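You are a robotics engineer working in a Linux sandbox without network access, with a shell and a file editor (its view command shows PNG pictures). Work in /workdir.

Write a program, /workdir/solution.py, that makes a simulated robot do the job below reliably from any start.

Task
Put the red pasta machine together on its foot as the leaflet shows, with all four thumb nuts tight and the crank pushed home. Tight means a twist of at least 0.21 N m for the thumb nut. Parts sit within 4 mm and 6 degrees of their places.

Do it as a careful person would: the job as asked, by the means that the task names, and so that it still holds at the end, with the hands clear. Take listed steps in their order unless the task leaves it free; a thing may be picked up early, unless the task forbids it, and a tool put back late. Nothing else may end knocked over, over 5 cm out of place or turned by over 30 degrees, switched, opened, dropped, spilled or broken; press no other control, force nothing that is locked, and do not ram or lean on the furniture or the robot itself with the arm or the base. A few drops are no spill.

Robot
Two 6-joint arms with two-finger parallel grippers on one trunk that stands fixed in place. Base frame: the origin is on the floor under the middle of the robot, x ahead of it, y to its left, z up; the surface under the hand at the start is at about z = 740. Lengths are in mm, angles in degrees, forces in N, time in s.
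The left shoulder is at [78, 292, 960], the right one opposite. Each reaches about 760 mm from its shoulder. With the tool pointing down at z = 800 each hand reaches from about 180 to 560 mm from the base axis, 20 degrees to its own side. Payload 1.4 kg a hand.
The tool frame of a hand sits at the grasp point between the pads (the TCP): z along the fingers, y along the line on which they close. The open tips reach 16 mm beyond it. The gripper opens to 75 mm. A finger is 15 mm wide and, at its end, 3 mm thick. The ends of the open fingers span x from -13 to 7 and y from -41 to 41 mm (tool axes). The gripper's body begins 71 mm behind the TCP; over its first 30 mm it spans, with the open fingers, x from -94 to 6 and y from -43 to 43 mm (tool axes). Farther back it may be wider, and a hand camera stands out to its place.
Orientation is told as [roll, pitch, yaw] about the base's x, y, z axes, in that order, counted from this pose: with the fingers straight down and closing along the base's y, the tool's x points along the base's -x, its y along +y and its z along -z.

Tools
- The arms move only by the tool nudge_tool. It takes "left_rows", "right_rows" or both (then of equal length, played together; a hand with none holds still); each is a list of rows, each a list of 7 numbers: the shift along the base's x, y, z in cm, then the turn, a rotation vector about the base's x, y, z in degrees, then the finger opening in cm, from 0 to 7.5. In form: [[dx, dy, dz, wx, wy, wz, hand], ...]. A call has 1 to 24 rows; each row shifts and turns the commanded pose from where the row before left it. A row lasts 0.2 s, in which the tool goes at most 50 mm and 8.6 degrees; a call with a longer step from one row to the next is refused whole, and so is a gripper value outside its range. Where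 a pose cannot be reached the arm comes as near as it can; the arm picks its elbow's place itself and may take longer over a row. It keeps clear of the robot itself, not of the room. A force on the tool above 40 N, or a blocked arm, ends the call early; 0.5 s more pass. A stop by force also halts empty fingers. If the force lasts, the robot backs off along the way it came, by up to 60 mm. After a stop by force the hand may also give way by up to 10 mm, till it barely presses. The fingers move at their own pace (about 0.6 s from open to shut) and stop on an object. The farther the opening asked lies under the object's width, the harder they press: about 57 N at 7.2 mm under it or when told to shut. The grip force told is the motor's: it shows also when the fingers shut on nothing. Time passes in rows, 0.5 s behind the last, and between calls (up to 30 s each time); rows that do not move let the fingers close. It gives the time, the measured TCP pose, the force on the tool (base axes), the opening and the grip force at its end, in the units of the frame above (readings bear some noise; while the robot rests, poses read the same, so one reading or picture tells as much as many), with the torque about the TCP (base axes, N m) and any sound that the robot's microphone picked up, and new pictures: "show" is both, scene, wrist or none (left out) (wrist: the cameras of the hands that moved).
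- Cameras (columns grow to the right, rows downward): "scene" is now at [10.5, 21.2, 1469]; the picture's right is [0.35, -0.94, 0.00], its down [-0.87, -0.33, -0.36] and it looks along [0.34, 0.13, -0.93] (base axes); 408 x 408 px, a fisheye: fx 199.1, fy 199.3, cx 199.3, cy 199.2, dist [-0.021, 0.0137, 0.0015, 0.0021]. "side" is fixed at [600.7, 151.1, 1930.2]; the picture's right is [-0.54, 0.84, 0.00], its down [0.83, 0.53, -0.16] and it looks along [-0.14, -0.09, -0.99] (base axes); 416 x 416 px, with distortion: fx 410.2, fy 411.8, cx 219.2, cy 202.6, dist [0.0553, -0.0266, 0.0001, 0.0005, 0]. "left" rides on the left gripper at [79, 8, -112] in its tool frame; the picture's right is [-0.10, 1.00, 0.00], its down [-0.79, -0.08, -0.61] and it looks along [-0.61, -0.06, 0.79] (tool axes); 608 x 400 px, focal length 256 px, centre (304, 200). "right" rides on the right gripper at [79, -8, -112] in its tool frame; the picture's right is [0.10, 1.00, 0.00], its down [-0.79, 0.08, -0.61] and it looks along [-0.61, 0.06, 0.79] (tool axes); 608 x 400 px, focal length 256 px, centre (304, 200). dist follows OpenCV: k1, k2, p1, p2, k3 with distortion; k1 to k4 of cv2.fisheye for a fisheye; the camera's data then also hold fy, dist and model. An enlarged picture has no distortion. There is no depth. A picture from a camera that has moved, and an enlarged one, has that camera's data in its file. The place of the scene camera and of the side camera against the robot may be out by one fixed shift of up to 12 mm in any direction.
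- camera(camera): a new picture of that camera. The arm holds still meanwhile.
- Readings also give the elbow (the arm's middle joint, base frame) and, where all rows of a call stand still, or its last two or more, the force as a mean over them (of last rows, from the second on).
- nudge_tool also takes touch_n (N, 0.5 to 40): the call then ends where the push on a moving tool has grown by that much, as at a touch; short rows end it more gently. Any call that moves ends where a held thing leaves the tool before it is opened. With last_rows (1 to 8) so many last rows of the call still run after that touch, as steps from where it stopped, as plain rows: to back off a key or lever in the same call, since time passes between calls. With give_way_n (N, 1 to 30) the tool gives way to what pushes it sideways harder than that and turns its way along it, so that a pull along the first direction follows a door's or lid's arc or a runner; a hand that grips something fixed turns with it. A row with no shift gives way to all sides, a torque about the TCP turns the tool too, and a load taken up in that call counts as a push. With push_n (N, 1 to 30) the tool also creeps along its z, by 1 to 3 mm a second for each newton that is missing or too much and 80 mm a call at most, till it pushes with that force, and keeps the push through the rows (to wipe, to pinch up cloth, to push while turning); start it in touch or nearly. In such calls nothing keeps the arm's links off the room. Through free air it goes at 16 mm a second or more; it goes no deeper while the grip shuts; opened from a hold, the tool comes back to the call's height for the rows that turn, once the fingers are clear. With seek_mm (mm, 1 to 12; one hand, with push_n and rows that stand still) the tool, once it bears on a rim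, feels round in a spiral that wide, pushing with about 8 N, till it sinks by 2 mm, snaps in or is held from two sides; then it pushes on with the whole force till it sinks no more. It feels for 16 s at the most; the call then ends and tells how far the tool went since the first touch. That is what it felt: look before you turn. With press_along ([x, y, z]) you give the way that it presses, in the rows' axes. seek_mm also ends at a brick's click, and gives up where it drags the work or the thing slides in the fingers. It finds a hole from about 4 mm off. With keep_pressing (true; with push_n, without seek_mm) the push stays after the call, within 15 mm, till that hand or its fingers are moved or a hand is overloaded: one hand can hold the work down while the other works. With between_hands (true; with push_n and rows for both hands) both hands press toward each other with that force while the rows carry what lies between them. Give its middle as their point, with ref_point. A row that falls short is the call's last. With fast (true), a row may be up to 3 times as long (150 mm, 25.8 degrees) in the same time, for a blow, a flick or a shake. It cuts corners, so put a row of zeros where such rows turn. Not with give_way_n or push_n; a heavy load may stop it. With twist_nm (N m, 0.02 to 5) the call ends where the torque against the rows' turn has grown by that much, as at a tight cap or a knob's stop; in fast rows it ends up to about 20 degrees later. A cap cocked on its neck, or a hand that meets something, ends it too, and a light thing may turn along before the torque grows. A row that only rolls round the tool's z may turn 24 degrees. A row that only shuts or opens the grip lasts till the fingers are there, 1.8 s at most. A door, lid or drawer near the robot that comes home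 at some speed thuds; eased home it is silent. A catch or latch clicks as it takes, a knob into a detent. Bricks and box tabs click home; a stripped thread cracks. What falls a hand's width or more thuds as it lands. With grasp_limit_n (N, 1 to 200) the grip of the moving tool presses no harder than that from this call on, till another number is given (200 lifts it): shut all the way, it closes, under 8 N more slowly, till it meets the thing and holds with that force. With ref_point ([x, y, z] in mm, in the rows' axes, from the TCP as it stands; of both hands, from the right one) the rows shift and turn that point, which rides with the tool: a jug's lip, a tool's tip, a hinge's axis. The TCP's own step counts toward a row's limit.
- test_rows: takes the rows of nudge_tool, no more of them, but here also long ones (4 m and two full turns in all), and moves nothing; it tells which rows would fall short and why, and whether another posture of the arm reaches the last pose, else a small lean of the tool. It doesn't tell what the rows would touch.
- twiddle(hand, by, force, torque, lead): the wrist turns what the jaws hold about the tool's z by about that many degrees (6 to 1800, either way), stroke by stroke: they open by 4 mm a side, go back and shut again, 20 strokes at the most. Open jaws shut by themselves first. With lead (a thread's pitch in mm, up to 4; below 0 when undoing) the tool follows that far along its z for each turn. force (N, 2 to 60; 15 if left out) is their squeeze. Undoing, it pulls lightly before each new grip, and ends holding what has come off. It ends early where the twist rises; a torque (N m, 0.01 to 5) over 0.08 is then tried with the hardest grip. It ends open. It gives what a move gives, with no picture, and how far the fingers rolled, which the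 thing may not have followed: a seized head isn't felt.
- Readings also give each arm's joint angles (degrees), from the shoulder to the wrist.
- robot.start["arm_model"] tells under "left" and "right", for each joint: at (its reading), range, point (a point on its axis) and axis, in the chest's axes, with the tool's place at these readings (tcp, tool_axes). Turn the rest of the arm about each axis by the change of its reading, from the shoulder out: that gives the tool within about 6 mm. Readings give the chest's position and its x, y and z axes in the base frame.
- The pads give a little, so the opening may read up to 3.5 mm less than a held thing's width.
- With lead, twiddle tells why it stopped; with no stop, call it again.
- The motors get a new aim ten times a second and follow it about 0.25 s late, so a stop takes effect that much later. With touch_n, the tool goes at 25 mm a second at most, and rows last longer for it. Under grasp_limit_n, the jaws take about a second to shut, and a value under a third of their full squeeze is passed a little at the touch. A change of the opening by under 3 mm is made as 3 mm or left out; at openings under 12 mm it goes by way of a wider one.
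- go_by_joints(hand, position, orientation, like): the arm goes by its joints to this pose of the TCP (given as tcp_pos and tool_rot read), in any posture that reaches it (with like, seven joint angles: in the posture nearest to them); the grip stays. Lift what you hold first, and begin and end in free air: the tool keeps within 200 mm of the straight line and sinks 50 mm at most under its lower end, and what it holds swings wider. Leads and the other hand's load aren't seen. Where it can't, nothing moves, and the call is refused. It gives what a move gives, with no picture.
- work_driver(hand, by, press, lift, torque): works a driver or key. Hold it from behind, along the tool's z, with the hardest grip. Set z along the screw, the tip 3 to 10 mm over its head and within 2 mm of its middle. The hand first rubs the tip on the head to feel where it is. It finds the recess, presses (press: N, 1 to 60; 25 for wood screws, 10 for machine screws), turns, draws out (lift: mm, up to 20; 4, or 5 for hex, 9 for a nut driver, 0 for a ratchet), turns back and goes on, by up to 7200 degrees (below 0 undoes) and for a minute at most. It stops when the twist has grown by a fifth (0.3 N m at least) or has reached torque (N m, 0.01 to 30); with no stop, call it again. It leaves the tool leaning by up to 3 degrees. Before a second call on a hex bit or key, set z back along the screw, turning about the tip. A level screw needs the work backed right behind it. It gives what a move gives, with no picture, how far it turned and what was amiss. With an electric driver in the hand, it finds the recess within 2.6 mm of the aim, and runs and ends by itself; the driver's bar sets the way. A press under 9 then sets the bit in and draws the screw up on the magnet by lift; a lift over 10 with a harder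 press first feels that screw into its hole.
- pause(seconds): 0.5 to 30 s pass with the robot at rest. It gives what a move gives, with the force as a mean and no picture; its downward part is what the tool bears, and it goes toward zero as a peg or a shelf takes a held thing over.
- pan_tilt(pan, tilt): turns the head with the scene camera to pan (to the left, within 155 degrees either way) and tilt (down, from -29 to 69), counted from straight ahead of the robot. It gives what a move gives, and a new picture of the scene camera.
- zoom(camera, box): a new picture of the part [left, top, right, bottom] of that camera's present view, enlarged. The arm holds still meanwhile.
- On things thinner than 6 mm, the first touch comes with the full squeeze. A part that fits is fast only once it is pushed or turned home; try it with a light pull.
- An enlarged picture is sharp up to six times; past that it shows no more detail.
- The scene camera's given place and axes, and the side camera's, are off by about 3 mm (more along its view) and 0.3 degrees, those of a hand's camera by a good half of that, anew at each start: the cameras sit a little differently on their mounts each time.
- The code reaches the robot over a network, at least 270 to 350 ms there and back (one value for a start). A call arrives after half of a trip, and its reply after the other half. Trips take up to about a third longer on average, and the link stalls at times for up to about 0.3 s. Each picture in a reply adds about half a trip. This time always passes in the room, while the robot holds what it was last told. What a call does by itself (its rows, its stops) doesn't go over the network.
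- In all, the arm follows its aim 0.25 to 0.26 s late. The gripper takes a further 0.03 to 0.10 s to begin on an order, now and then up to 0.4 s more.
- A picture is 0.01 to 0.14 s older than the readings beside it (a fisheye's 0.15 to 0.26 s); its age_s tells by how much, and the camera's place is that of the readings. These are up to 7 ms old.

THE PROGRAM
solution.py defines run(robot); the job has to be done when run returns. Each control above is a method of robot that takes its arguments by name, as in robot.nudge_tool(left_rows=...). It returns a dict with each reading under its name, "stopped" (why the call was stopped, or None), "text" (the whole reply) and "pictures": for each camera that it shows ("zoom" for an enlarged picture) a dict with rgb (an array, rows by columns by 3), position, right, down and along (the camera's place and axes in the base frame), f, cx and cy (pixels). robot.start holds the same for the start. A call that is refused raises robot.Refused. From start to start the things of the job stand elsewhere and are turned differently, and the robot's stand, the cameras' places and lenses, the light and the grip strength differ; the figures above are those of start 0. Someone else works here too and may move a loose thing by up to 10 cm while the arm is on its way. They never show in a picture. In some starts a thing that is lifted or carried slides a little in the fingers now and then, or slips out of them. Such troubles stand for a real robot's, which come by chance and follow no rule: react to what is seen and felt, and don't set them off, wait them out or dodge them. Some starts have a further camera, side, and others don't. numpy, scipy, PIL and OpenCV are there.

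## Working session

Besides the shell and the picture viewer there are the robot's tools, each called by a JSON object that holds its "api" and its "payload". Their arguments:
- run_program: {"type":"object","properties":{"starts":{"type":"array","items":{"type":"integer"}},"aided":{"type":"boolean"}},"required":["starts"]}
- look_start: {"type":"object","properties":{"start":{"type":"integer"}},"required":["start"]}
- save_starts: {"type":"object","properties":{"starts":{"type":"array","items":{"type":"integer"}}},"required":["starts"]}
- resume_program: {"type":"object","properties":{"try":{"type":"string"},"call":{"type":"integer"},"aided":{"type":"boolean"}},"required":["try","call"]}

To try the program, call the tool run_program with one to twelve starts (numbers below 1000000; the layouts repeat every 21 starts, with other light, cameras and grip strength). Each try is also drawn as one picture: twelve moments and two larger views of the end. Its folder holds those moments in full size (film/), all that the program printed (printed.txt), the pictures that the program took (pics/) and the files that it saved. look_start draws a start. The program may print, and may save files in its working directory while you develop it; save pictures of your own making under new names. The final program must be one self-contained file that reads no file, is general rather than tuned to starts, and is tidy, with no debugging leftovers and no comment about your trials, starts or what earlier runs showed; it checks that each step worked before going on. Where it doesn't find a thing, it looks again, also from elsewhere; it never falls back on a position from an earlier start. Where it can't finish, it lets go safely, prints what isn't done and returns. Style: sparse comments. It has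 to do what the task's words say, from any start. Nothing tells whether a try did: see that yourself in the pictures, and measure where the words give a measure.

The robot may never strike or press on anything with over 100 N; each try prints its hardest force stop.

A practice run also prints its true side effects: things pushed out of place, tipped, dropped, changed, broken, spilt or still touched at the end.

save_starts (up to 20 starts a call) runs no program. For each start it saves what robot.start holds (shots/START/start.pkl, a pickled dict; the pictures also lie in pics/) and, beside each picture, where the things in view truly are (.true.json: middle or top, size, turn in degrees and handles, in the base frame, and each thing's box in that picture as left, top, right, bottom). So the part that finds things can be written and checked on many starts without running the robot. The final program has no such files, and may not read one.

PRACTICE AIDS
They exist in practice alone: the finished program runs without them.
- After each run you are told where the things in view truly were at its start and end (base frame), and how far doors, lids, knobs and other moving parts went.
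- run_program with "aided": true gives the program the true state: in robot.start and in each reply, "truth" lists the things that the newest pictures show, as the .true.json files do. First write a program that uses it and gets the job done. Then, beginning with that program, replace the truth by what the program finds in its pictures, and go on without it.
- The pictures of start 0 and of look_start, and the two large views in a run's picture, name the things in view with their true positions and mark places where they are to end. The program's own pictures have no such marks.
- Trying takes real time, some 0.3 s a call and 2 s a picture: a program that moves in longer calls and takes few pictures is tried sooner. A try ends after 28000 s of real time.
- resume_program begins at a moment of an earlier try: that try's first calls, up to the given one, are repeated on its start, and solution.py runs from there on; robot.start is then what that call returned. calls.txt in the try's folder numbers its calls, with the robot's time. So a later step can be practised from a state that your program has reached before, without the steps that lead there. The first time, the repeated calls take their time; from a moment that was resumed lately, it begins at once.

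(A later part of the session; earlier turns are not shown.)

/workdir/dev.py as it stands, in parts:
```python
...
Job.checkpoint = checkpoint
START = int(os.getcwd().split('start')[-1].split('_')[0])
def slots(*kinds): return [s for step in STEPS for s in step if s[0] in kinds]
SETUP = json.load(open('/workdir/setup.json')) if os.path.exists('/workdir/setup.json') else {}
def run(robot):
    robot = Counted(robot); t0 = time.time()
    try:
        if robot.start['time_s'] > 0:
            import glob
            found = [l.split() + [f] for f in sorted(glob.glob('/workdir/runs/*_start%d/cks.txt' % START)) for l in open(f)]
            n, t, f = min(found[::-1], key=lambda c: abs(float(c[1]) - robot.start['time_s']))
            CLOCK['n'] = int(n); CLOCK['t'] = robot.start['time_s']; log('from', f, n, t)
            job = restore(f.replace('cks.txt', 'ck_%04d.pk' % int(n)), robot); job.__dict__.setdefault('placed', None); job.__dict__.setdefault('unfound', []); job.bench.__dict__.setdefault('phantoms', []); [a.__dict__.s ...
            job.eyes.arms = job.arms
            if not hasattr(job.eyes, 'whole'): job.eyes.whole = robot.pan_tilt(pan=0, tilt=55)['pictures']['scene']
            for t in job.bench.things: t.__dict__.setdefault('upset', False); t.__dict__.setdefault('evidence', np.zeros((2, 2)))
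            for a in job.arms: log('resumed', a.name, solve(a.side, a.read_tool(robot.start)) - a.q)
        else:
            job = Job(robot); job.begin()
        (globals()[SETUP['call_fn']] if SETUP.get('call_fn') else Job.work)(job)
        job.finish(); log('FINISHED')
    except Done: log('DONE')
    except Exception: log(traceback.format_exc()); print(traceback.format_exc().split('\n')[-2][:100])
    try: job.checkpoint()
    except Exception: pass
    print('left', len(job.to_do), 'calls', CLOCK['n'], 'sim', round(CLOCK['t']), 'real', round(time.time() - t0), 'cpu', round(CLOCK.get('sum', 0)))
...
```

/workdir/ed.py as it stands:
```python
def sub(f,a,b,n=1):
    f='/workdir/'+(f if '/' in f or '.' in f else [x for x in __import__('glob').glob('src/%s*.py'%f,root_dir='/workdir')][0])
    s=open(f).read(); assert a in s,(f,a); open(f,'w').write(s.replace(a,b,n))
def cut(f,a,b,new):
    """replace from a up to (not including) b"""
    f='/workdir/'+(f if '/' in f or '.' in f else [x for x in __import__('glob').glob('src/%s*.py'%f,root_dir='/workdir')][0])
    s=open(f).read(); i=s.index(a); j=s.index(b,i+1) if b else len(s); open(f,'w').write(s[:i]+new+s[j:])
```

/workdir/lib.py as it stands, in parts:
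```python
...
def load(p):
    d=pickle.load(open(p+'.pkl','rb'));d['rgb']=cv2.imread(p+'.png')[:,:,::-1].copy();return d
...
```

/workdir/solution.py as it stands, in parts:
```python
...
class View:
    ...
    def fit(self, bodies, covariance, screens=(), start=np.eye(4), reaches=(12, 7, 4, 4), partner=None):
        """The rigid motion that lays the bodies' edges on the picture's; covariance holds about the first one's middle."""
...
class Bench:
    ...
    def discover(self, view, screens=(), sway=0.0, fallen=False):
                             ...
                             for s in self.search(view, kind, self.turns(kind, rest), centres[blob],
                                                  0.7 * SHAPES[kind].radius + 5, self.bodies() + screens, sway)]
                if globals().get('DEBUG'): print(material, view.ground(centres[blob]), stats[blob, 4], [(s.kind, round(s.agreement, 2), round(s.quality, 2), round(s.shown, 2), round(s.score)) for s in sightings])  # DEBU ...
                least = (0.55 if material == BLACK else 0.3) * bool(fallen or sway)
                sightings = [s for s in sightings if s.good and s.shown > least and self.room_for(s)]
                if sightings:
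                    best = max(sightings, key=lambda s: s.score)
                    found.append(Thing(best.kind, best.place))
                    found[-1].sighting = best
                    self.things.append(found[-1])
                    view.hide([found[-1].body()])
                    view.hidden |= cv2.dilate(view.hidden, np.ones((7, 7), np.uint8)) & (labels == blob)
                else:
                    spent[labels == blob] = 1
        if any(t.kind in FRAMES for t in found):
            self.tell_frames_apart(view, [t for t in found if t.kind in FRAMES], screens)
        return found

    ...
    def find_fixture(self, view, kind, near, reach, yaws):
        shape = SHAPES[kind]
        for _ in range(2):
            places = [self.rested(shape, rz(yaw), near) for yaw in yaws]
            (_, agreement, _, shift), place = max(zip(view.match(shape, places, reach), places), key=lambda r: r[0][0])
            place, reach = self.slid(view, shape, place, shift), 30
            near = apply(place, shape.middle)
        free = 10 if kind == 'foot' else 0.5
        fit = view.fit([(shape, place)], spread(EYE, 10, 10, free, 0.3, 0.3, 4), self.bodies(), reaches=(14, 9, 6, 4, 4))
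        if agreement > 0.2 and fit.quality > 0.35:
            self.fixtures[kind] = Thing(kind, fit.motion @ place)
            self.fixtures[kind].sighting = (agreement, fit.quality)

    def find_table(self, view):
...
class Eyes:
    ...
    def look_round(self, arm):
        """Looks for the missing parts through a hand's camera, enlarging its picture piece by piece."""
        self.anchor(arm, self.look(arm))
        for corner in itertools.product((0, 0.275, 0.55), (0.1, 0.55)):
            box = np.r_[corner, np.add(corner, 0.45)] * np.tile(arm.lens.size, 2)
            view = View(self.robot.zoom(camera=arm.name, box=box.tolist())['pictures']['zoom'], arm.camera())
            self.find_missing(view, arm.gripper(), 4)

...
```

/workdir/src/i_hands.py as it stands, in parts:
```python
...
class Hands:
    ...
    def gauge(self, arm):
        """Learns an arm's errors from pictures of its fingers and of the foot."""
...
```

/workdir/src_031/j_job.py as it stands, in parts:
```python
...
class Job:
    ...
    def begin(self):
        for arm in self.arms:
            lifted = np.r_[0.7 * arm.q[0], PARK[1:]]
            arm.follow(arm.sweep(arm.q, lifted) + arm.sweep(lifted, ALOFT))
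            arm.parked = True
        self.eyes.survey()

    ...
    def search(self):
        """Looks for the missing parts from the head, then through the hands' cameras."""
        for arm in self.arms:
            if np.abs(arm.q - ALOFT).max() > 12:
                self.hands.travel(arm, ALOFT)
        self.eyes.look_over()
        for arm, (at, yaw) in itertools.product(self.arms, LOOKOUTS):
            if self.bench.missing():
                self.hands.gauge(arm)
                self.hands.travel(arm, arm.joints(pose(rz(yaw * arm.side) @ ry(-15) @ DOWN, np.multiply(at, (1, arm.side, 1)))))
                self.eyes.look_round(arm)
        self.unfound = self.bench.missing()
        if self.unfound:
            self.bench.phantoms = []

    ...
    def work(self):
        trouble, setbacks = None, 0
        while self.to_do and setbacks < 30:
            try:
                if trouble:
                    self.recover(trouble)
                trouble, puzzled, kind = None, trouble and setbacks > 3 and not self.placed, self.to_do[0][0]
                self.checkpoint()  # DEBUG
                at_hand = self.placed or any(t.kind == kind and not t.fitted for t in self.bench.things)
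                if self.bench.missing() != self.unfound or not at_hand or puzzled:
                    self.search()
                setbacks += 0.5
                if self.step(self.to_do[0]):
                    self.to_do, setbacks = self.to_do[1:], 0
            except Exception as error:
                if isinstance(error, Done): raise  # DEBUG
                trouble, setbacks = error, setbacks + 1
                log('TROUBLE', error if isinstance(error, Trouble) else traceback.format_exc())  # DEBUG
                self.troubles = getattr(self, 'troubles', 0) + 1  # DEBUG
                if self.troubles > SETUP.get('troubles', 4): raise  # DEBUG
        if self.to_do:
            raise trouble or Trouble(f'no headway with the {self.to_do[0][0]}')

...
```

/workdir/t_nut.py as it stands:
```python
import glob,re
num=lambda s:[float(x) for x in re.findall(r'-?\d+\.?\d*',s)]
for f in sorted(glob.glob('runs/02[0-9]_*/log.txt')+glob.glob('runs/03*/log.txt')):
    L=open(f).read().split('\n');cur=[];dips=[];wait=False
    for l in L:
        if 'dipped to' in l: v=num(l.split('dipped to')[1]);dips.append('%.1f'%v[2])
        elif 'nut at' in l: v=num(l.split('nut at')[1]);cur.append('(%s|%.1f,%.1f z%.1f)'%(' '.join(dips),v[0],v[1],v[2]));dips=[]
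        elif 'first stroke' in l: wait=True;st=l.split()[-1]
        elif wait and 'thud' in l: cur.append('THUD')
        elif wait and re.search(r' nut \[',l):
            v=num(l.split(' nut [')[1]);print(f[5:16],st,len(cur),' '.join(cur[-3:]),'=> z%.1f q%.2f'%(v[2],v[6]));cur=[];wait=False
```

View /workdir/v/a.png

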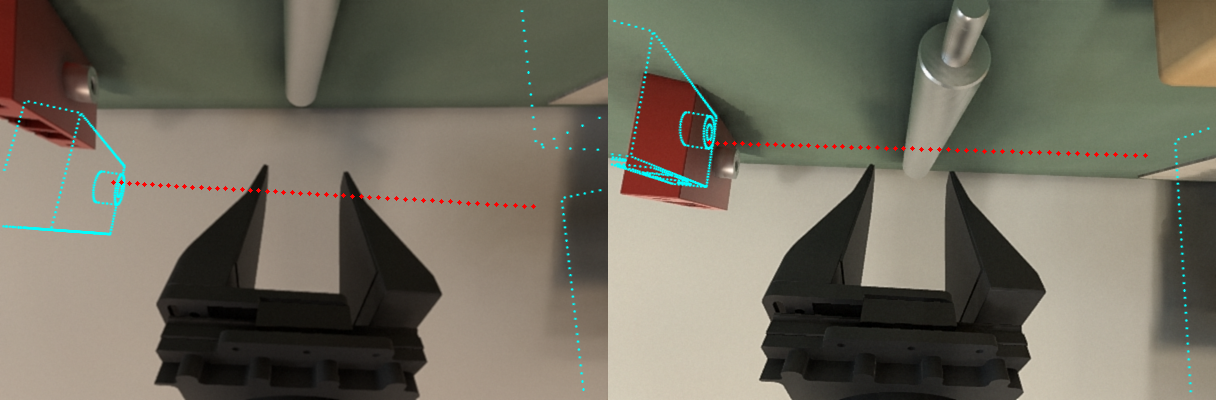

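```bash
cd /workdir; export OMP_NUM_THREADS=1 OPENBLAS_NUM_THREADS=1; cat full.sh; python - <<'E'
from ed import *
import re
s=open('src/i_hands.py').read()
print(len(re.findall(r'        self\.gauge\((arm|taker)\)\n',s)))
s=re.sub(r'        self\.gauge\((arm|taker)\)\n','',s);open('src/i_hands.py','w').write(s)
sub('j','                self.hands.gauge(arm)\n','')
sub('j',"""                trouble, puzzled, kind = None,""","""                for arm in self.arms:
                    self.hands.gauge(arm)
                trouble, puzzled, kind = None,""")
sub('h','itertools.product((0, 0.275, 0.55), (0.1, 0.55))','itertools.product((0, 0.275, 0.55), (0, 0.3))')
sub('dev.py',"START = int(os.getcwd().split('start')[-1].split('_')[0])\n","")
sub('dev.py',"            import glob\n","            import glob; START = int(os.getcwd().split('start')[-1].split('_')[0])\n")
sub('dev.py',"SETUP = json.load(open('/workdir/setup.json')) if os.path.exists('/workdir/setup.json') else {}\n","")
E
cat > mk.sh <<'E'
#!/bin/bash
# usage: mk.sh '{"until":10}' [extra.py]
cd /workdir; (cat src/*.py dev.py $2; echo "SETUP = ${1:-{\}}") > solution.py; python -c "import ast;ast.parse(open('solution.py').read())"; python -m pyflakes solution.py 2>/dev/null | grep -v 'redefinition\|imported but' | head
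E
grep -n "gauge(" src/*.py; sed -n '/def work/,/def finish/p' src/j_job.py; cat bundle.py; sed -n 1,20p src/a_math.py
```

```text
./mk.sh '{"secs":5200,"troubles":25}'
5
src/i_hands.py:38:    def gauge(self, arm):
src/j_job.py:163:                    self.hands.gauge(arm)
    def work(self):
        trouble, setbacks = None, 0
        while self.to_do and setbacks < 30:
            try:
                if trouble:
                    self.recover(trouble)
                for arm in self.arms:
                    self.hands.gauge(arm)
                trouble, puzzled, kind = None, trouble and setbacks > 3 and not self.placed, self.to_do[0][0]
                self.checkpoint()  # DEBUG
                at_hand = self.placed or any(t.kind == kind and not t.fitted for t in self.bench.things)
                if self.bench.missing() != self.unfound or not at_hand or puzzled:
                    self.search()
                setbacks += 0.5
                if self.step(self.to_do[0]):
                    self.to_do, setbacks = self.to_do[1:], 0
            except Exception as error:
                if isinstance(error, Done): raise  # DEBUG
                trouble, setbacks = error, setbacks + 1
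                log('TROUBLE', error if isinstance(error, Trouble) else traceback.format_exc())  # DEBUG
                self.troubles = getattr(self, 'troubles', 0) + 1  # DEBUG
                if self.troubles > SETUP.get('troubles', 4): raise  # DEBUG
        if self.to_do:
            raise trouble or Trouble(f'no headway with the {self.to_do[0][0]}')

    def finish(self):
from lib import *
def visible(v,shape,place,others):
    to = apply(inv(place), v.eye) - shape.at
    a, b = np.sum(to * shape.n1, 1) > 0, np.sum(to * shape.n2, 1) > 0
    i = np.flatnonzero(np.where(shape.crease, a | b, a != b));P=apply(place,shape.at[i]);px=v.pixels(P);al=v.pixels(P+(shape.tangent*shape.length[:,None])[i]@place[:3,:3].T)-px
    k=np.flatnonzero(v.inside(px)&(norm(al,axis=1)>.1));to=P[k]-v.eye;k=k[depth_along([(shape,place),*others],v.eye,unit(to))>norm(to,axis=1)-.6]
    return i[k],P[k],px[k],unit(al[k])[:,::-1]*(1,-1),norm(al[k],axis=1)
def bundle(make,p,items,sig=1.0,its=(7,5,4,4,3,3),fixed=()):
    """make(p)->{name:Shape}; items: dicts view, bodies [(name,place,cov or None)], screens, cov (of whole group)"""
    names=[k for k in p if k not in fixed];p0=dict(p)
    for reach in its:
        S=make(p);D={n:[] for n in S}
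        for k in names:
            for d in (.013,-.013,.004,-.004):
                S2=make({**p,k:p[k]+d})
                if all(S2[n].at.shape==S[n].at.shape for n in S): break
            for n in S:
                from scipy.spatial import cKDTree
                dist,j=cKDTree(np.c_[S2[n].at,np.abs(S2[n].tangent)]).query(np.c_[S[n].at,np.abs(S[n].tangent)]);g=(S2[n].at[j]-S[n].at)/d;g[dist>.06]=0;D[n].append(g)
        D={n:np.array(D[n]) for n in D};N=len(names);data=[]
        for it in items:
            v=it['view'];B=[(S[n],pl) for n,pl,_ in it['bodies']];c=apply(B[0][1],B[0][0].middle);M=6*(1+len(B));rows=[]
            for b,(n,pl,cov) in enumerate(it['bodies']):
                i,P,px,nr,ln=visible(v,S[n],pl,[x for k,x in enumerate(B) if k!=b]+it['screens'])
                if len(i)<3: continue
                off,sure=v.steps_near(px,nr,reach);loc=apply(inv(v.place),P);sl=(np.c_[nr,-np.sum(nr*loc[:,:2],1)/loc[:,2]]*v.f/loc[:,2:])@v.place[:3,:3].T
                J=np.zeros((len(i),N+M));J[:,:N]=np.einsum('kij,ij->ik',D[n][:,i],sl@pl[:3,:3]);J[:,N:N+6]=np.c_[sl,np.radians(np.cross(P-c,sl))]
                J[:,N+6+6*b:N+12+6*b]=np.c_[sl,np.radians(np.cross(P-pl[:3,3],sl))];rows.append((J,off,sure,np.minimum(ln/8,1)))
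            pr=np.zeros((M,M));pr[:6,:6]=np.eye(6)/100
            for b,(n,pl,cov) in enumerate(it['bodies']): pr[6+6*b:12+6*b,6+6*b:12+6*b]=np.eye(6)*1e8 if cov is None else np.linalg.inv(cov)
            data.append([*[np.concatenate(x) for x in zip(*rows)],pr,np.zeros(N+M),c,it.setdefault('so',np.zeros(M))])
        for sigma in np.geomspace(reach/2,max(.7,reach/6),5):
            H=np.eye(N)/sig**2;g=-np.array([p[k]-p0[k] for k in names])/sig**2;back=[];Q=[]
            for J,off,sure,share,pr,x,c,so in data:
                w=sure*np.exp(-.5*((off-(J@x)[:,None])/sigma)**2);w/=w.sum(1,keepdims=True)+.1;Q.append(np.average(w.sum(1),weights=share))
                A=J.T@(J*(w.sum(1)*share)[:,None])/sigma**2;r=J.T@(np.sum(w*off,1)*share)/sigma**2;A[N:,N:]+=pr;r[N:]-=pr@so;Ai=np.linalg.inv(A[N:,N:])
                H+=A[:N,:N]-A[:N,N:]@Ai@A[N:,:N];g+=r[:N]-A[:N,N:]@Ai@r[N:];back.append((Ai,r[N:],A[N:,:N]))
            dp=np.linalg.solve(H,g)
            for d,(Ai,r,B) in zip(data,back): d[5][:]=np.r_[dp,Ai@(r-B@dp)]
        for it,d in zip(items,data):
            x=d[5][N:];it['so'][6:]+=x[6:];it['bodies']=[(n,nudged(nudged(pl,x[6+6*b:12+6*b]),x[:6],d[6]),cov) for b,(n,pl,cov) in enumerate(it['bodies'])]
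        for k,d in zip(names,dp): p[k]+=d
        print(reach,'q %.3f'%np.mean(Q),' '.join('%s=%.2f'%(k,p[k]) for k in names),flush=True)
    print('sig',' '.join('%s=%.2f'%x for x in zip(names,np.sqrt(np.diag(np.linalg.inv(H))))))
    return make(p)
KIND={id(v):k for k,v in SHAPES.items()}
"""Puts the red pasta machine together as the leaflet shows (mm, degrees, N)."""
import collections
import copy
import itertools

import cv2
import numpy as np
from scipy.sparse.csgraph import dijkstra
from scipy.spatial import ConvexHull
from scipy.spatial.distance import cdist
from scipy.spatial.transform import Rotation

cv2.setNumThreads(1)
norm = np.linalg.norm
EYE = np.eye(3)
UP = np.array([0.0, 0.0, 1.0])
TABLE_Z = 740.0


# ---------------------------------------------------------------- poses
```

```bash
cd /workdir; python - <<'E'
from ed import *
sub('f',"                    found[-1].sighting = best\n","")
sub('f',"            self.fixtures[kind].sighting = (agreement, fit.quality)\n","")
E
grep -n "\.sighting" src/*.py dev.py; bash full.sh; tail -1 solution.py; rm -rf src_033; cp -r src src_033
```

```text
SETUP = {"secs":5200,"troubles":25}
```

{"api": "run_program", "payload": {"starts": [76,77,78,79]}}

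```text
start 76: the program ran to its end; ended at 2222 s after 1003 calls; force stops 0; side effects: none; picture: runs/033_start76/film.png
truly, at the start (base frame, mm): dial side frame middle [517.0, 290.0, 771.0], turned -60.0 degrees; crank side frame middle [695.0, -206.0, 771.0], turned 178.0 degrees; dough chute middle [386.0, 119.0, 758.0], turned -83.0 degrees; scraper middle [641.0, -64.0, 747.0], turned -125.0 degrees; steel roller middle [311.0, -162.0, 760.0], turned -93.0 degrees; yoke middle [458.0, 604.0, 760.0], turned -53.0 degrees; scraper middle [497.0, -203.0, 753.0], turned -8.0 degrees; steel roller middle [364.0, -165.0, 760.0], turned -93.0 degrees; yoke middle [641.0, 576.0, 760.0], turned -79.0 degrees; brass bearing middle [399.0, 472.0, 755.0], turned -94.0 degrees; brass bearing middle [443.0, 379.0, 755.0], turned -48.0 degrees; brass bearing middle [300.0, 137.0, 755.0], turned -36.0 degrees; brass bearing middle [417.0, 343.0, 755.0], turned 93.0 degrees; hopper middle [323.0, 354.0, 758.0], turned 85.0 degrees; crank middle [431.0, -355.0, 750.0], turned -83.0 degrees; thumb nut middle [675.0, -336.0, 748.0], turned -56.0 degrees
truly, at the end (base frame, mm): dial side frame middle [514.0, 193.0, 819.0], turned -90.0 degrees; crank side frame middle [514.0, 7.0, 819.0], turned -90.0 degrees; dough chute middle [515.0, 101.0, 806.0], turned -90.0 degrees; scraper middle [501.0, 101.0, 835.0], turned -90.0 degrees; steel roller middle [527.0, 99.0, 856.0], turned -90.0 degrees; yoke middle [514.0, 12.0, 870.0], turned -90.0 degrees; scraper middle [528.0, 100.0, 835.0], turned 90.0 degrees; steel roller middle [501.0, 101.0, 856.0], turned -90.0 degrees; yoke middle [515.0, 186.0, 870.0], turned -90.0 degrees; brass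 bearing middle [501.0, 14.0, 855.0], turned -90.0 degrees; brass bearing middle [501.0, 188.0, 855.0], turned -90.0 degrees; brass bearing middle [527.0, 188.0, 855.0], turned 90.0 degrees; brass bearing middle [527.0, 13.0, 855.0], turned 90.0 degrees; hopper middle [515.0, 100.0, 892.0], turned 90.0 degrees; crank middle [513.0, -30.0, 788.0], turned -92.0 degrees; thumb nut middle [472.0, 187.0, 890.0], turned 120.0 degrees
left 0 calls 1003 sim 2222 real 3312 cpu 98

start 77: the program ran to its end; ended at 1610 s after 823 calls; force stops 0; side effects: none; picture: runs/033_start77/film.png
truly, at the start (base frame, mm): dial side frame middle [592.0, 88.0, 771.0], turned -170.0 degrees; crank side frame middle [692.0, -249.0, 771.0], turned -177.0 degrees; dough chute middle [354.0, -126.0, 758.0], turned 102.0 degrees; scraper middle [422.0, -334.0, 755.0], turned -83.0 degrees; steel roller middle [323.0, -345.0, 760.0], turned -83.0 degrees; yoke middle [545.0, 379.0, 760.0], turned -110.0 degrees; scraper middle [569.0, -299.0, 747.0], turned 96.0 degrees; steel roller middle [376.0, -339.0, 760.0], turned -83.0 degrees; yoke middle [520.0, 224.0, 760.0], turned -9.0 degrees; brass bearing middle [493.0, 312.0, 755.0], turned -1.0 degrees; brass bearing middle [391.0, 295.0, 755.0], turned 107.0 degrees; brass bearing middle [577.0, 221.0, 755.0], turned 57.0 degrees; brass bearing middle [323.0, 363.0, 755.0], turned 92.0 degrees; hopper middle [380.0, 69.0, 758.0], turned 161.0 degrees; crank middle [459.0, -519.0, 750.0], turned -103.0 degrees; thumb nut middle [661.0, -355.0, 748.0], turned -135.0 degrees
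truly, at the end (base frame, mm): dial side frame middle [514.0, -8.0, 819.0], turned -90.0 degrees; crank side frame middle [515.0, -194.0, 819.0], turned -90.0 degrees; dough chute middle [514.0, -101.0, 806.0], turned -90.0 degrees; scraper middle [528.0, -102.0, 835.0], turned 90.0 degrees; steel roller middle [528.0, -99.0, 856.0], turned 90.0 degrees; yoke middle [495.0, 143.0, 751.0], turned -79.0 degrees; scraper middle [502.0, -100.0, 835.0], turned 90.0 degrees; steel roller middle [502.0, -97.0, 859.0], turned 91.0 degrees; yoke middle [515.0, -187.0, 870.0], turned -89.0 degrees; brass bearing middle [528.0, -188.0, 855.0], turned 90.0 degrees; brass bearing middle [528.0, -13.0, 855.0], turned 90.0 degrees; brass bearing middle [500.0, -14.0, 855.0], turned 91.0 degrees; brass bearing middle [502.0, -188.0, 855.0], turned 90.0 degrees; hopper middle [380.0, 69.0, 758.0], turned 161.0 degrees; crank middle [459.0, -519.0, 750.0], turned -103.0 degrees; thumb nut middle [661.0, -355.0, 748.0], turned -135.0 degrees
<run_path>.Trouble: the yoke is not as it seemed
left 7 calls 823 sim 1609 real 2300 cpu 123

start 78: the program ran to its end; ended at 2650 s after 1249 calls; force stops 2, the hardest at 40 N; side effects: none; picture: runs/033_start78/film.png
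truly, at the start (base frame, mm): dial side frame middle [349.0, 215.0, 771.0], turned 14.0 degrees; crank side frame middle [734.0, -20.0, 771.0], turned -60.0 degrees; dough chute middle [342.0, 26.0, 758.0], turned 118.0 degrees; scraper middle [674.0, -247.0, 747.0], turned 171.0 degrees; steel roller middle [322.0, -257.0, 760.0], turned -94.0 degrees; yoke middle [535.0, 357.0, 760.0], turned 26.0 degrees; scraper middle [536.0, -297.0, 752.0], turned 5.0 degrees; steel roller middle [375.0, -261.0, 760.0], turned -94.0 degrees; yoke middle [455.0, 512.0, 760.0], turned -85.0 degrees; brass bearing middle [460.0, 413.0, 755.0], turned 102.0 degrees; brass bearing middle [510.0, 451.0, 755.0], turned -131.0 degrees; brass bearing middle [369.0, 343.0, 755.0], turned -33.0 degrees; brass bearing middle [382.0, 385.0, 755.0], turned 120.0 degrees; hopper middle [499.0, 217.0, 758.0], turned -160.0 degrees; crank middle [371.0, -438.0, 750.0], turned -82.0 degrees; thumb nut middle [660.0, -105.0, 748.0], turned -152.0 degrees
truly, at the end (base frame, mm): dial side frame middle [514.0, 93.0, 819.0], turned -90.0 degrees; crank side frame middle [514.0, -94.0, 819.0], turned -90.0 degrees; dough chute middle [514.0, 1.0, 806.0], turned -90.0 degrees; scraper middle [501.0, -1.0, 835.0], turned -90.0 degrees; steel roller middle [501.0, 1.0, 856.0], turned -90.0 degrees; yoke middle [514.0, -88.0, 870.0], turned 90.0 degrees; scraper middle [528.0, -1.0, 835.0], turned 90.0 degrees; steel roller middle [527.0, 0.0, 856.0], turned 90.0 degrees; yoke middle [514.0, 86.0, 870.0], turned -90.0 degrees; brass bearing middle [527.0, -88.0, 855.0], turned 90.0 degrees; brass bearing middle [501.0, 88.0, 855.0], turned -90.0 degrees; brass bearing middle [500.0, -88.0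, 855.0], turned -90.0 degrees; brass bearing middle [527.0, 88.0, 855.0], turned 90.0 degrees; hopper middle [514.0, 0.0, 892.0], turned -90.0 degrees; crank middle [514.0, -132.0, 787.0], turned -90.0 degrees; thumb nut middle [472.0, 87.0, 890.0], turned -72.0 degrees
left 0 calls 1249 sim 2650 real 3741 cpu 136

start 79: the program ran to its end; ended at 2586 s after 1182 calls; force stops 0; side effects: none; picture: runs/033_start79/film.png
truly, at the start (base frame, mm): dial side frame middle [661.0, 52.0, 771.0], turned -58.0 degrees; crank side frame middle [750.0, -93.0, 771.0], turned 47.0 degrees; dough chute middle [396.0, 105.0, 758.0], turned -87.0 degrees; scraper middle [326.0, 113.0, 747.0], turned -75.0 degrees; steel roller middle [354.0, -170.0, 760.0], turned -87.0 degrees; yoke middle [568.0, 262.0, 760.0], turned -3.0 degrees; scraper middle [560.0, -378.0, 747.0], turned 40.0 degrees; steel roller middle [407.0, -168.0, 760.0], turned -87.0 degrees; yoke middle [532.0, 566.0, 760.0], turned -110.0 degrees; brass bearing middle [554.0, 374.0, 755.0], turned -82.0 degrees; brass bearing middle [534.0, 425.0, 755.0], turned 178.0 degrees; brass bearing middle [469.0, 445.0, 755.0], turned -164.0 degrees; brass bearing middle [430.0, 530.0, 755.0], turned 94.0 degrees; hopper middle [421.0, 285.0, 758.0], turned -17.0 degrees; crank middle [410.0, -392.0, 750.0], turned -79.0 degrees; thumb nut middle [616.0, -33.0, 748.0], turned 50.0 degrees
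truly, at the end (base frame, mm): dial side frame middle [514.0, 144.0, 819.0], turned -90.0 degrees; crank side frame middle [514.0, -42.0, 819.0], turned -90.0 degrees; dough chute middle [515.0, 50.0, 806.0], turned -90.0 degrees; scraper middle [528.0, 51.0, 835.0], turned -90.0 degrees; steel roller middle [500.0, 49.0, 856.0], turned -90.0 degrees; yoke middle [514.0, -38.0, 870.0], turned 90.0 degrees; scraper middle [501.0, 52.0, 835.0], turned 90.0 degrees; steel roller middle [528.0, 50.0, 856.0], turned -90.0 degrees; yoke middle [515.0, 136.0, 870.0], turned -90.0 degrees; brass bearing middle [527.0, -36.0, 855.0], turned -90.0 degrees; brass bearing middle [501.0, -36.0, 855.0], turned 90.0 degrees; brass bearing middle [527.0, 138.0, 855.0], turned 90.0 degrees; brass bearing middle [500.0, 138.0, 855.0], turned 90.0 degrees; hopper middle [515.0, 50.0, 892.0], turned -90.0 degrees; crank middle [514.0, -80.0, 787.0], turned -90.0 degrees; thumb nut middle [472.0, -37.0, 890.0], turned 72.0 degrees
left 0 calls 1182 sim 2586 real 3838 cpu 121
```

```bash
cd /workdir; for s in 77; do echo "--- $s"; grep -E "==|TROUBLE|TEXT|found|forgot|ended at" runs/033_start$s/log.txt | sed -E 's/array//g; s/ +/ /g; s/\[ /[/g' | cut -c1-125 | sed -n '/== roller/,$p' | head -100; done
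```

```text
--- 77
 370 786 == roller right from [330.6 -348.2 760.4] to [535.25 -103.92 856.1 ] cost 1.9 final 1 rough 0 gap 9 lean 1 12 slant 
 392 835 ended at [-0.96 2.49 0.55 -0.16 0.76 -0.13] aside -1.321507699698257
 396 841 == roller right from [383.06 -342.29 760.38] to [508.25 -103.83 856.1 ] cost 5.6 final 1 rough 0 gap 9 lean 1 48 sla
 420 899 ended at [-0.35 3.11 4.2 2.43 1.11 0.65] aside -1.7045724849171433
 424 905 == yoke left from [528.99 219.36 760.43] to [330. -75. 740.] cost 6.7 final 0 rough 0 gap 9 lean 0 0 slant [0. 0. 0.
 441 942 == yoke right from [327.18 -74.15 761.22] to [521.46 -190.88 850. ] cost 4.5 final 1 rough 0 gap 9 lean 18 18 slant 
 461 990 ended at [-1.53 0.09 1.81 -0.13 -0.01 -0.22] aside 0.0
 465 995 == yoke left from [554.31 375.01 760.4 ] to [522.05 -16.88 850. ] cost 7.5 final 1 rough 0 gap 9 lean 36 36 slant [0
 494 1058 ended at [-1.6 1.87 45.04 0.33 -1.19 0.2 ] aside 0.0
 508 1089 ended at [6.06 6.07 45.46 0.48 -1.3 1.14] aside 0.0
 518 1115 ended at [0.07 -0.05 45.61 0.13 -0.92 0.07] aside 0.0
 531 1143 ended at [-0.64 1.6 45.73 0.33 -0.6 0.2 ] aside -0.0
 546 1176 ended at [-1.17 -0.79 45.1 0.3 -1.37 -0.02] aside 0.0
 557 1202 ended at [-0.23 2.34 45.34 0.49 -1.08 0.25] aside -0.0
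 557 1202 TROUBLE the yoke does not go in
 566 1222 == yoke left from [436.72 249.86 758.34] to [522.05 -16.88 850. ] cost 7.9 final 1 rough 0 gap 9 lean 29 27 slant [
 593 1270 TROUBLE out of reach
 602 1289 == yoke left from [484.14 226.38 759.32] to [522.05 -16.88 850. ] cost 10.9 final 1 rough 0 gap 9 lean 38 36 slant 
 613 1308 TEXT stopped in row 5 (left hand): the held thing left the tool; the commanded pose is now the measured one ['stopp
 613 1308 TROUBLE stopped in row 5 (left hand): the held thing left the tool; the commanded pose is now the measured one
 627 1322 forgot nut [669.13 -359.83 748.49] 0.18029552870222276 0.4653373335383575
 627 1322 forgot nut [775.86 -423.5 748.49] 0.03362981622869318 0.48475970231869486
 627 1322 found [('yoke', ([498.8 , 136.42, 760.51]), ([0., 0., 1.])), ('nut', ([676.71, -363.28, 748.5 ]), ([0., -0., 1.])),
 627 1322 == yoke left from [498.8 136.42 760.51] to [522.05 -16.88 850. ] cost 6.8 final 1 rough 0 gap 9 lean 36 36 slant [0
 629 1332 TROUBLE the yoke is not as it seemed
 639 1339 forgot yoke [530.45 133.25 750.83] -0.13243813814375602 0.19319909000088395
 639 1339 found [('yoke', ([498.72, 136.37, 760.5 ]), ([0., 0., 1.]))] missing []
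 639 1339 == yoke left from [498.72 136.37 760.5 ] to [522.05 -16.88 850. ] cost 6.8 final 1 rough 0 gap 9 lean 36 36 slant [
 641 1350 TROUBLE the yoke is not as it seemed
 651 1356 forgot yoke [529.05 131.67 750.71] -0.17530446416059417 0.2259100117471877
 651 1356 found [('yoke', ([498.63, 136.35, 760.51]), ([0., 0., 1.]))] missing []
 651 1356 == yoke left from [498.63 136.35 760.51] to [522.05 -16.88 850. ] cost 6.8 final 1 rough 0 gap 9 lean 36 36 slant [
 653 1366 TROUBLE the yoke is not as it seemed
 663 1374 forgot yoke [528.27 132.49 750.46] -0.14355576068304318 0.28739642658188497
 663 1374 found [('yoke', ([498.6 , 136.32, 760.51]), ([0., 0., 1.]))] missing []
 663 1374 == yoke left from [498.6 136.32 760.51] to [522.05 -16.88 850. ] cost 6.8 final 1 rough 0 gap 9 lean 36 36 slant [0
 665 1384 TROUBLE the yoke is not as it seemed
 675 1390 forgot yoke [527.77 131.51 750.54] -0.121878800430745 0.27860810274148573
 675 1390 found [('yoke', ([498.66, 136.37, 760.5 ]), ([0., 0., 1.]))] missing []
 675 1390 == yoke left from [498.66 136.37 760.5 ] to [522.05 -16.88 850. ] cost 6.8 final 1 rough 0 gap 9 lean 36 36 slant [
 677 1400 TROUBLE the yoke is not as it seemed
 687 1407 forgot yoke [528.41 132.41 750.51] -0.104896870154976 0.2726165907277208
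 687 1407 found [('yoke', ([498.77, 136.39, 760.51]), ([0., 0., 1.]))] missing []
 687 1407 == yoke left from [498.77 136.39 760.51] to [522.05 -16.88 850. ] cost 6.8 final 1 rough 0 gap 9 lean 36 36 slant [
 689 1418 TROUBLE the yoke is not as it seemed
 699 1424 forgot yoke [527.87 132.37 750.46] -0.059700620686349695 0.2493607621572471
 699 1424 found [('yoke', ([498.83, 136.33, 760.51]), ([0., 0., 1.]))] missing []
 699 1424 == yoke left from [498.83 136.33 760.51] to [522.05 -16.88 850. ] cost 6.8 final 1 rough 0 gap 9 lean 36 36 slant [
 702 1436 TROUBLE the yoke is not as it seemed
 712 1443 forgot yoke [527.75 132. 750.48] 0.015286539481216438 0.25826509272898895
 712 1443 found [('yoke', ([498.73, 136.39, 760.51]), ([0., 0., 1.]))] missing []
 712 1443 == yoke left from [498.73 136.39 760.51] to [522.05 -16.88 850. ] cost 6.8 final 1 rough 0 gap 9 lean 36 36 slant [
 714 1453 TROUBLE the yoke is not as it seemed
 724 1460 forgot yoke [527.32 131.32 750.53] -0.11313142567848242 0.27743910321573806
 724 1460 found [('yoke', ([498.66, 136.36, 760.51]), ([0., 0., 1.]))] missing []
 724 1460 == yoke left from [498.66 136.36 760.51] to [522.05 -16.88 850. ] cost 6.8 final 1 rough 0 gap 9 lean 36 36 slant [
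 726 1470 TROUBLE the yoke is not as it seemed
 736 1478 forgot yoke [527.37 131.64 750.59] -0.13422378714255256 0.2822670924216716
 736 1478 found [('yoke', ([498.76, 136.37, 760.5 ]), ([0., 0., 1.]))] missing []
 736 1478 == yoke left from [498.76 136.37 760.5 ] to [522.05 -16.88 850. ] cost 6.8 final 1 rough 0 gap 9 lean 36 36 slant [
 738 1488 TROUBLE the yoke is not as it seemed
 748 1495 forgot yoke [527.18 131.3 750.5 ] -0.1311168968013772 0.278375976561483
 748 1495 found [('yoke', ([498.77, 136.41, 760.51]), ([0., 0., 1.]))] missing []
 748 1495 == yoke left from [498.77 136.41 760.51] to [522.05 -16.88 850. ] cost 6.8 final 1 rough 0 gap 9 lean 36 36 slant [
 750 1506 TROUBLE the yoke is not as it seemed
 760 1513 forgot yoke [527.5 131.54 750.42] -0.12803258932817688 0.2640666668603996
 760 1513 found [('yoke', ([498.64, 136.35, 760.51]), ([0., 0., 1.]))] missing []
 760 1513 == yoke left from [498.64 136.35 760.51] to [522.05 -16.88 850. ] cost 6.8 final 1 rough 0 gap 9 lean 36 36 slant [
 762 1522 TROUBLE the yoke is not as it seemed
 772 1530 forgot yoke [527.05 131.5 750.47] -0.1312210176411641 0.2634764102895433
 772 1530 found [('yoke', ([498.64, 136.41, 760.51]), ([0., 0., 1.]))] missing []
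 772 1530 == yoke left from [498.64 136.41 760.51] to [522.05 -16.88 850. ] cost 6.8 final 1 rough 0 gap 9 lean 36 36 slant [
 774 1540 TROUBLE the yoke is not as it seemed
 785 1548 forgot yoke [527.34 132.27 750.52] -0.12712415308176706 0.307552088258142
 785 1548 found [('yoke', ([498.6 , 136.39, 760.5 ]), ([0., 0., 1.]))] missing []
 785 1548 == yoke left from [498.6 136.39 760.5 ] to [522.05 -16.88 850. ] cost 6.8 final 1 rough 0 gap 9 lean 36 36 slant [0
 787 1558 TROUBLE the yoke is not as it seemed
 797 1565 forgot yoke [527.26 132.13 750.47] -0.13170764102238436 0.2832123425980654
 797 1565 found [('yoke', ([498.73, 136.33, 760.5 ]), ([0., 0., 1.]))] missing []
 797 1565 == yoke left from [498.73 136.33 760.5 ] to [522.05 -16.88 850. ] cost 6.8 final 1 rough 0 gap 9 lean 36 36 slant [
 799 1575 TROUBLE the yoke is not as it seemed
 809 1582 forgot yoke [527.31 132.15 750.51] -0.08761356304381972 0.2559151058328896
 809 1582 found [('yoke', ([498.73, 136.42, 760.51]), ([0., 0., 1.]))] missing []
 809 1582 == yoke left from [498.73 136.42 760.51] to [522.05 -16.88 850. ] cost 6.8 final 1 rough 0 gap 9 lean 36 36 slant [
 811 1592 TROUBLE the yoke is not as it seemed
 821 1599 forgot yoke [527.42 132.16 750.45] -0.11129171612862918 0.2652859802040385
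 821 1599 found [('yoke', ([498.81, 136.44, 760.51]), ([0., 0., 1.]))] missing []
 821 1599 == yoke left from [498.81 136.44 760.51] to [522.05 -16.88 850. ] cost 6.8 final 1 rough 0 gap 9 lean 36 36 slant [
 823 1609 TROUBLE the yoke is not as it seemed
```

```bash
cd /workdir; for s in 76 78 79; do echo "--- $s"; grep -E "TROUBLE|TEXT" runs/033_start$s/log.txt | sed -E 's/array//g; s/ +/ /g; s/\[ /[/g' | cut -c1-150; done; python t_nut.py | grep ^033 | cut -c1-150
```

```text
--- 76
 771 1693 TEXT stopped in row 2 (right hand): the held thing left the tool; the commanded pose is now the measured one ['stopped in row 2 (right hand)
 773 1696 TROUBLE stopped in row 2 (right hand): the held thing left the tool; the commanded pose is now the measured one
--- 78
 651 1346 TEXT stopped in row 3 (right hand): the force on the tool passed its limit at 40 N (the readings are from after the stop); the commanded pos
 651 1346 TROUBLE stopped in row 3 (right hand): the force on the tool passed its limit at 40 N (the readings are from after the stop); the commanded 
 868 1729 TEXT stopped in row 8 (left hand): the held thing left the tool; the commanded pose is now the measured one ['stopped in row 8 (left hand): 
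 870 1733 TROUBLE stopped in row 8 (left hand): the held thing left the tool; the commanded pose is now the measured one
 896 1852 TEXT stopped in row 13 (left hand): the force on the tool passed its limit at 40 N (the readings are from after the stop); the commanded pos
 898 1855 TROUBLE stopped in row 13 (left hand): the force on the tool passed its limit at 40 N (the readings are from after the stop); the commanded 
 917 1904 TEXT stopped in row 6 (left hand): the held thing left the tool; the commanded pose is now the measured one ['stopped in row 6 (left hand): 
 919 1908 TROUBLE stopped in row 6 (left hand): the held thing left the tool; the commanded pose is now the measured one
 927 1928 TEXT stopped in row 6 (left hand): the held thing left the tool; the commanded pose is now the measured one ['stopped in row 6 (left hand): 
 929 1932 TROUBLE stopped in row 6 (left hand): the held thing left the tool; the commanded pose is now the measured one
 948 1999 TEXT stopped in row 7 (left hand): the held thing left the tool; the commanded pose is now the measured one ['stopped in row 7 (left hand): 
 950 2002 TROUBLE stopped in row 7 (left hand): the held thing left the tool; the commanded pose is now the measured one
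 994 2076 TROUBLE missed the nut
--- 79
 139 296 TROUBLE out of reach
033_start76 72 6 (10.8 10.6|0.9,0.1 z10.8) (10.7 10.7|-0.4,0.3 z10.7) (7.5 7.1|-3.0,-0.1 z7.5) => z5.6 q0.88
033_start76 128 1 (7.2 6.0|-1.4,-1.8 z7.3) => z6.5 q0.89
033_start76 128 1 (10.1 7.2 7.4|-0.1,0.2 z6.6) => z6.4 q0.87
033_start76 176 1 (8.4 5.7|0.4,0.7 z6.0) => z6.1 q0.88
033_start78 80 4 (8.4 8.1|8.5,5.0 z7.7) (8.0 7.8|1.9,1.9 z8.8) (4.4|1.8,2.6 z3.8) => z5.5 q0.86
033_start78 120 11 (10.1 10.2|1.6,2.1 z10.9) (11.5 9.9 9.5|5.4,-4.1 z12.3) (12.7 23.2 3.3|0.5,-0.0 z8.3) => z6.0 q0.87
033_start78 160 1 (5.6|-0.3,0.7 z6.0) => z5.7 q0.84
033_start78 152 1 (5.5|-1.1,-0.1 z8.1) => z5.8 q0.85
033_start79 96 2 (8.9 9.9|3.1,0.1 z13.5) (12.0 8.0 7.8|0.4,1.2 z5.7) => z5.6 q0.90
033_start79 112 5 (13.6 10.6 10.3|3.8,-1.4 z10.9) (10.2 9.9|-0.6,0.0 z10.6) (9.2 6.8 6.3|-1.7,-1.8 z7.6) => z5.6 q0.88
033_start79 152 1 (6.1|-0.0,0.2 z5.9) => z6.3 q0.85
033_start79 160 1 (6.2|-1.4,0.1 z7.2) => z5.3 q0.85
```

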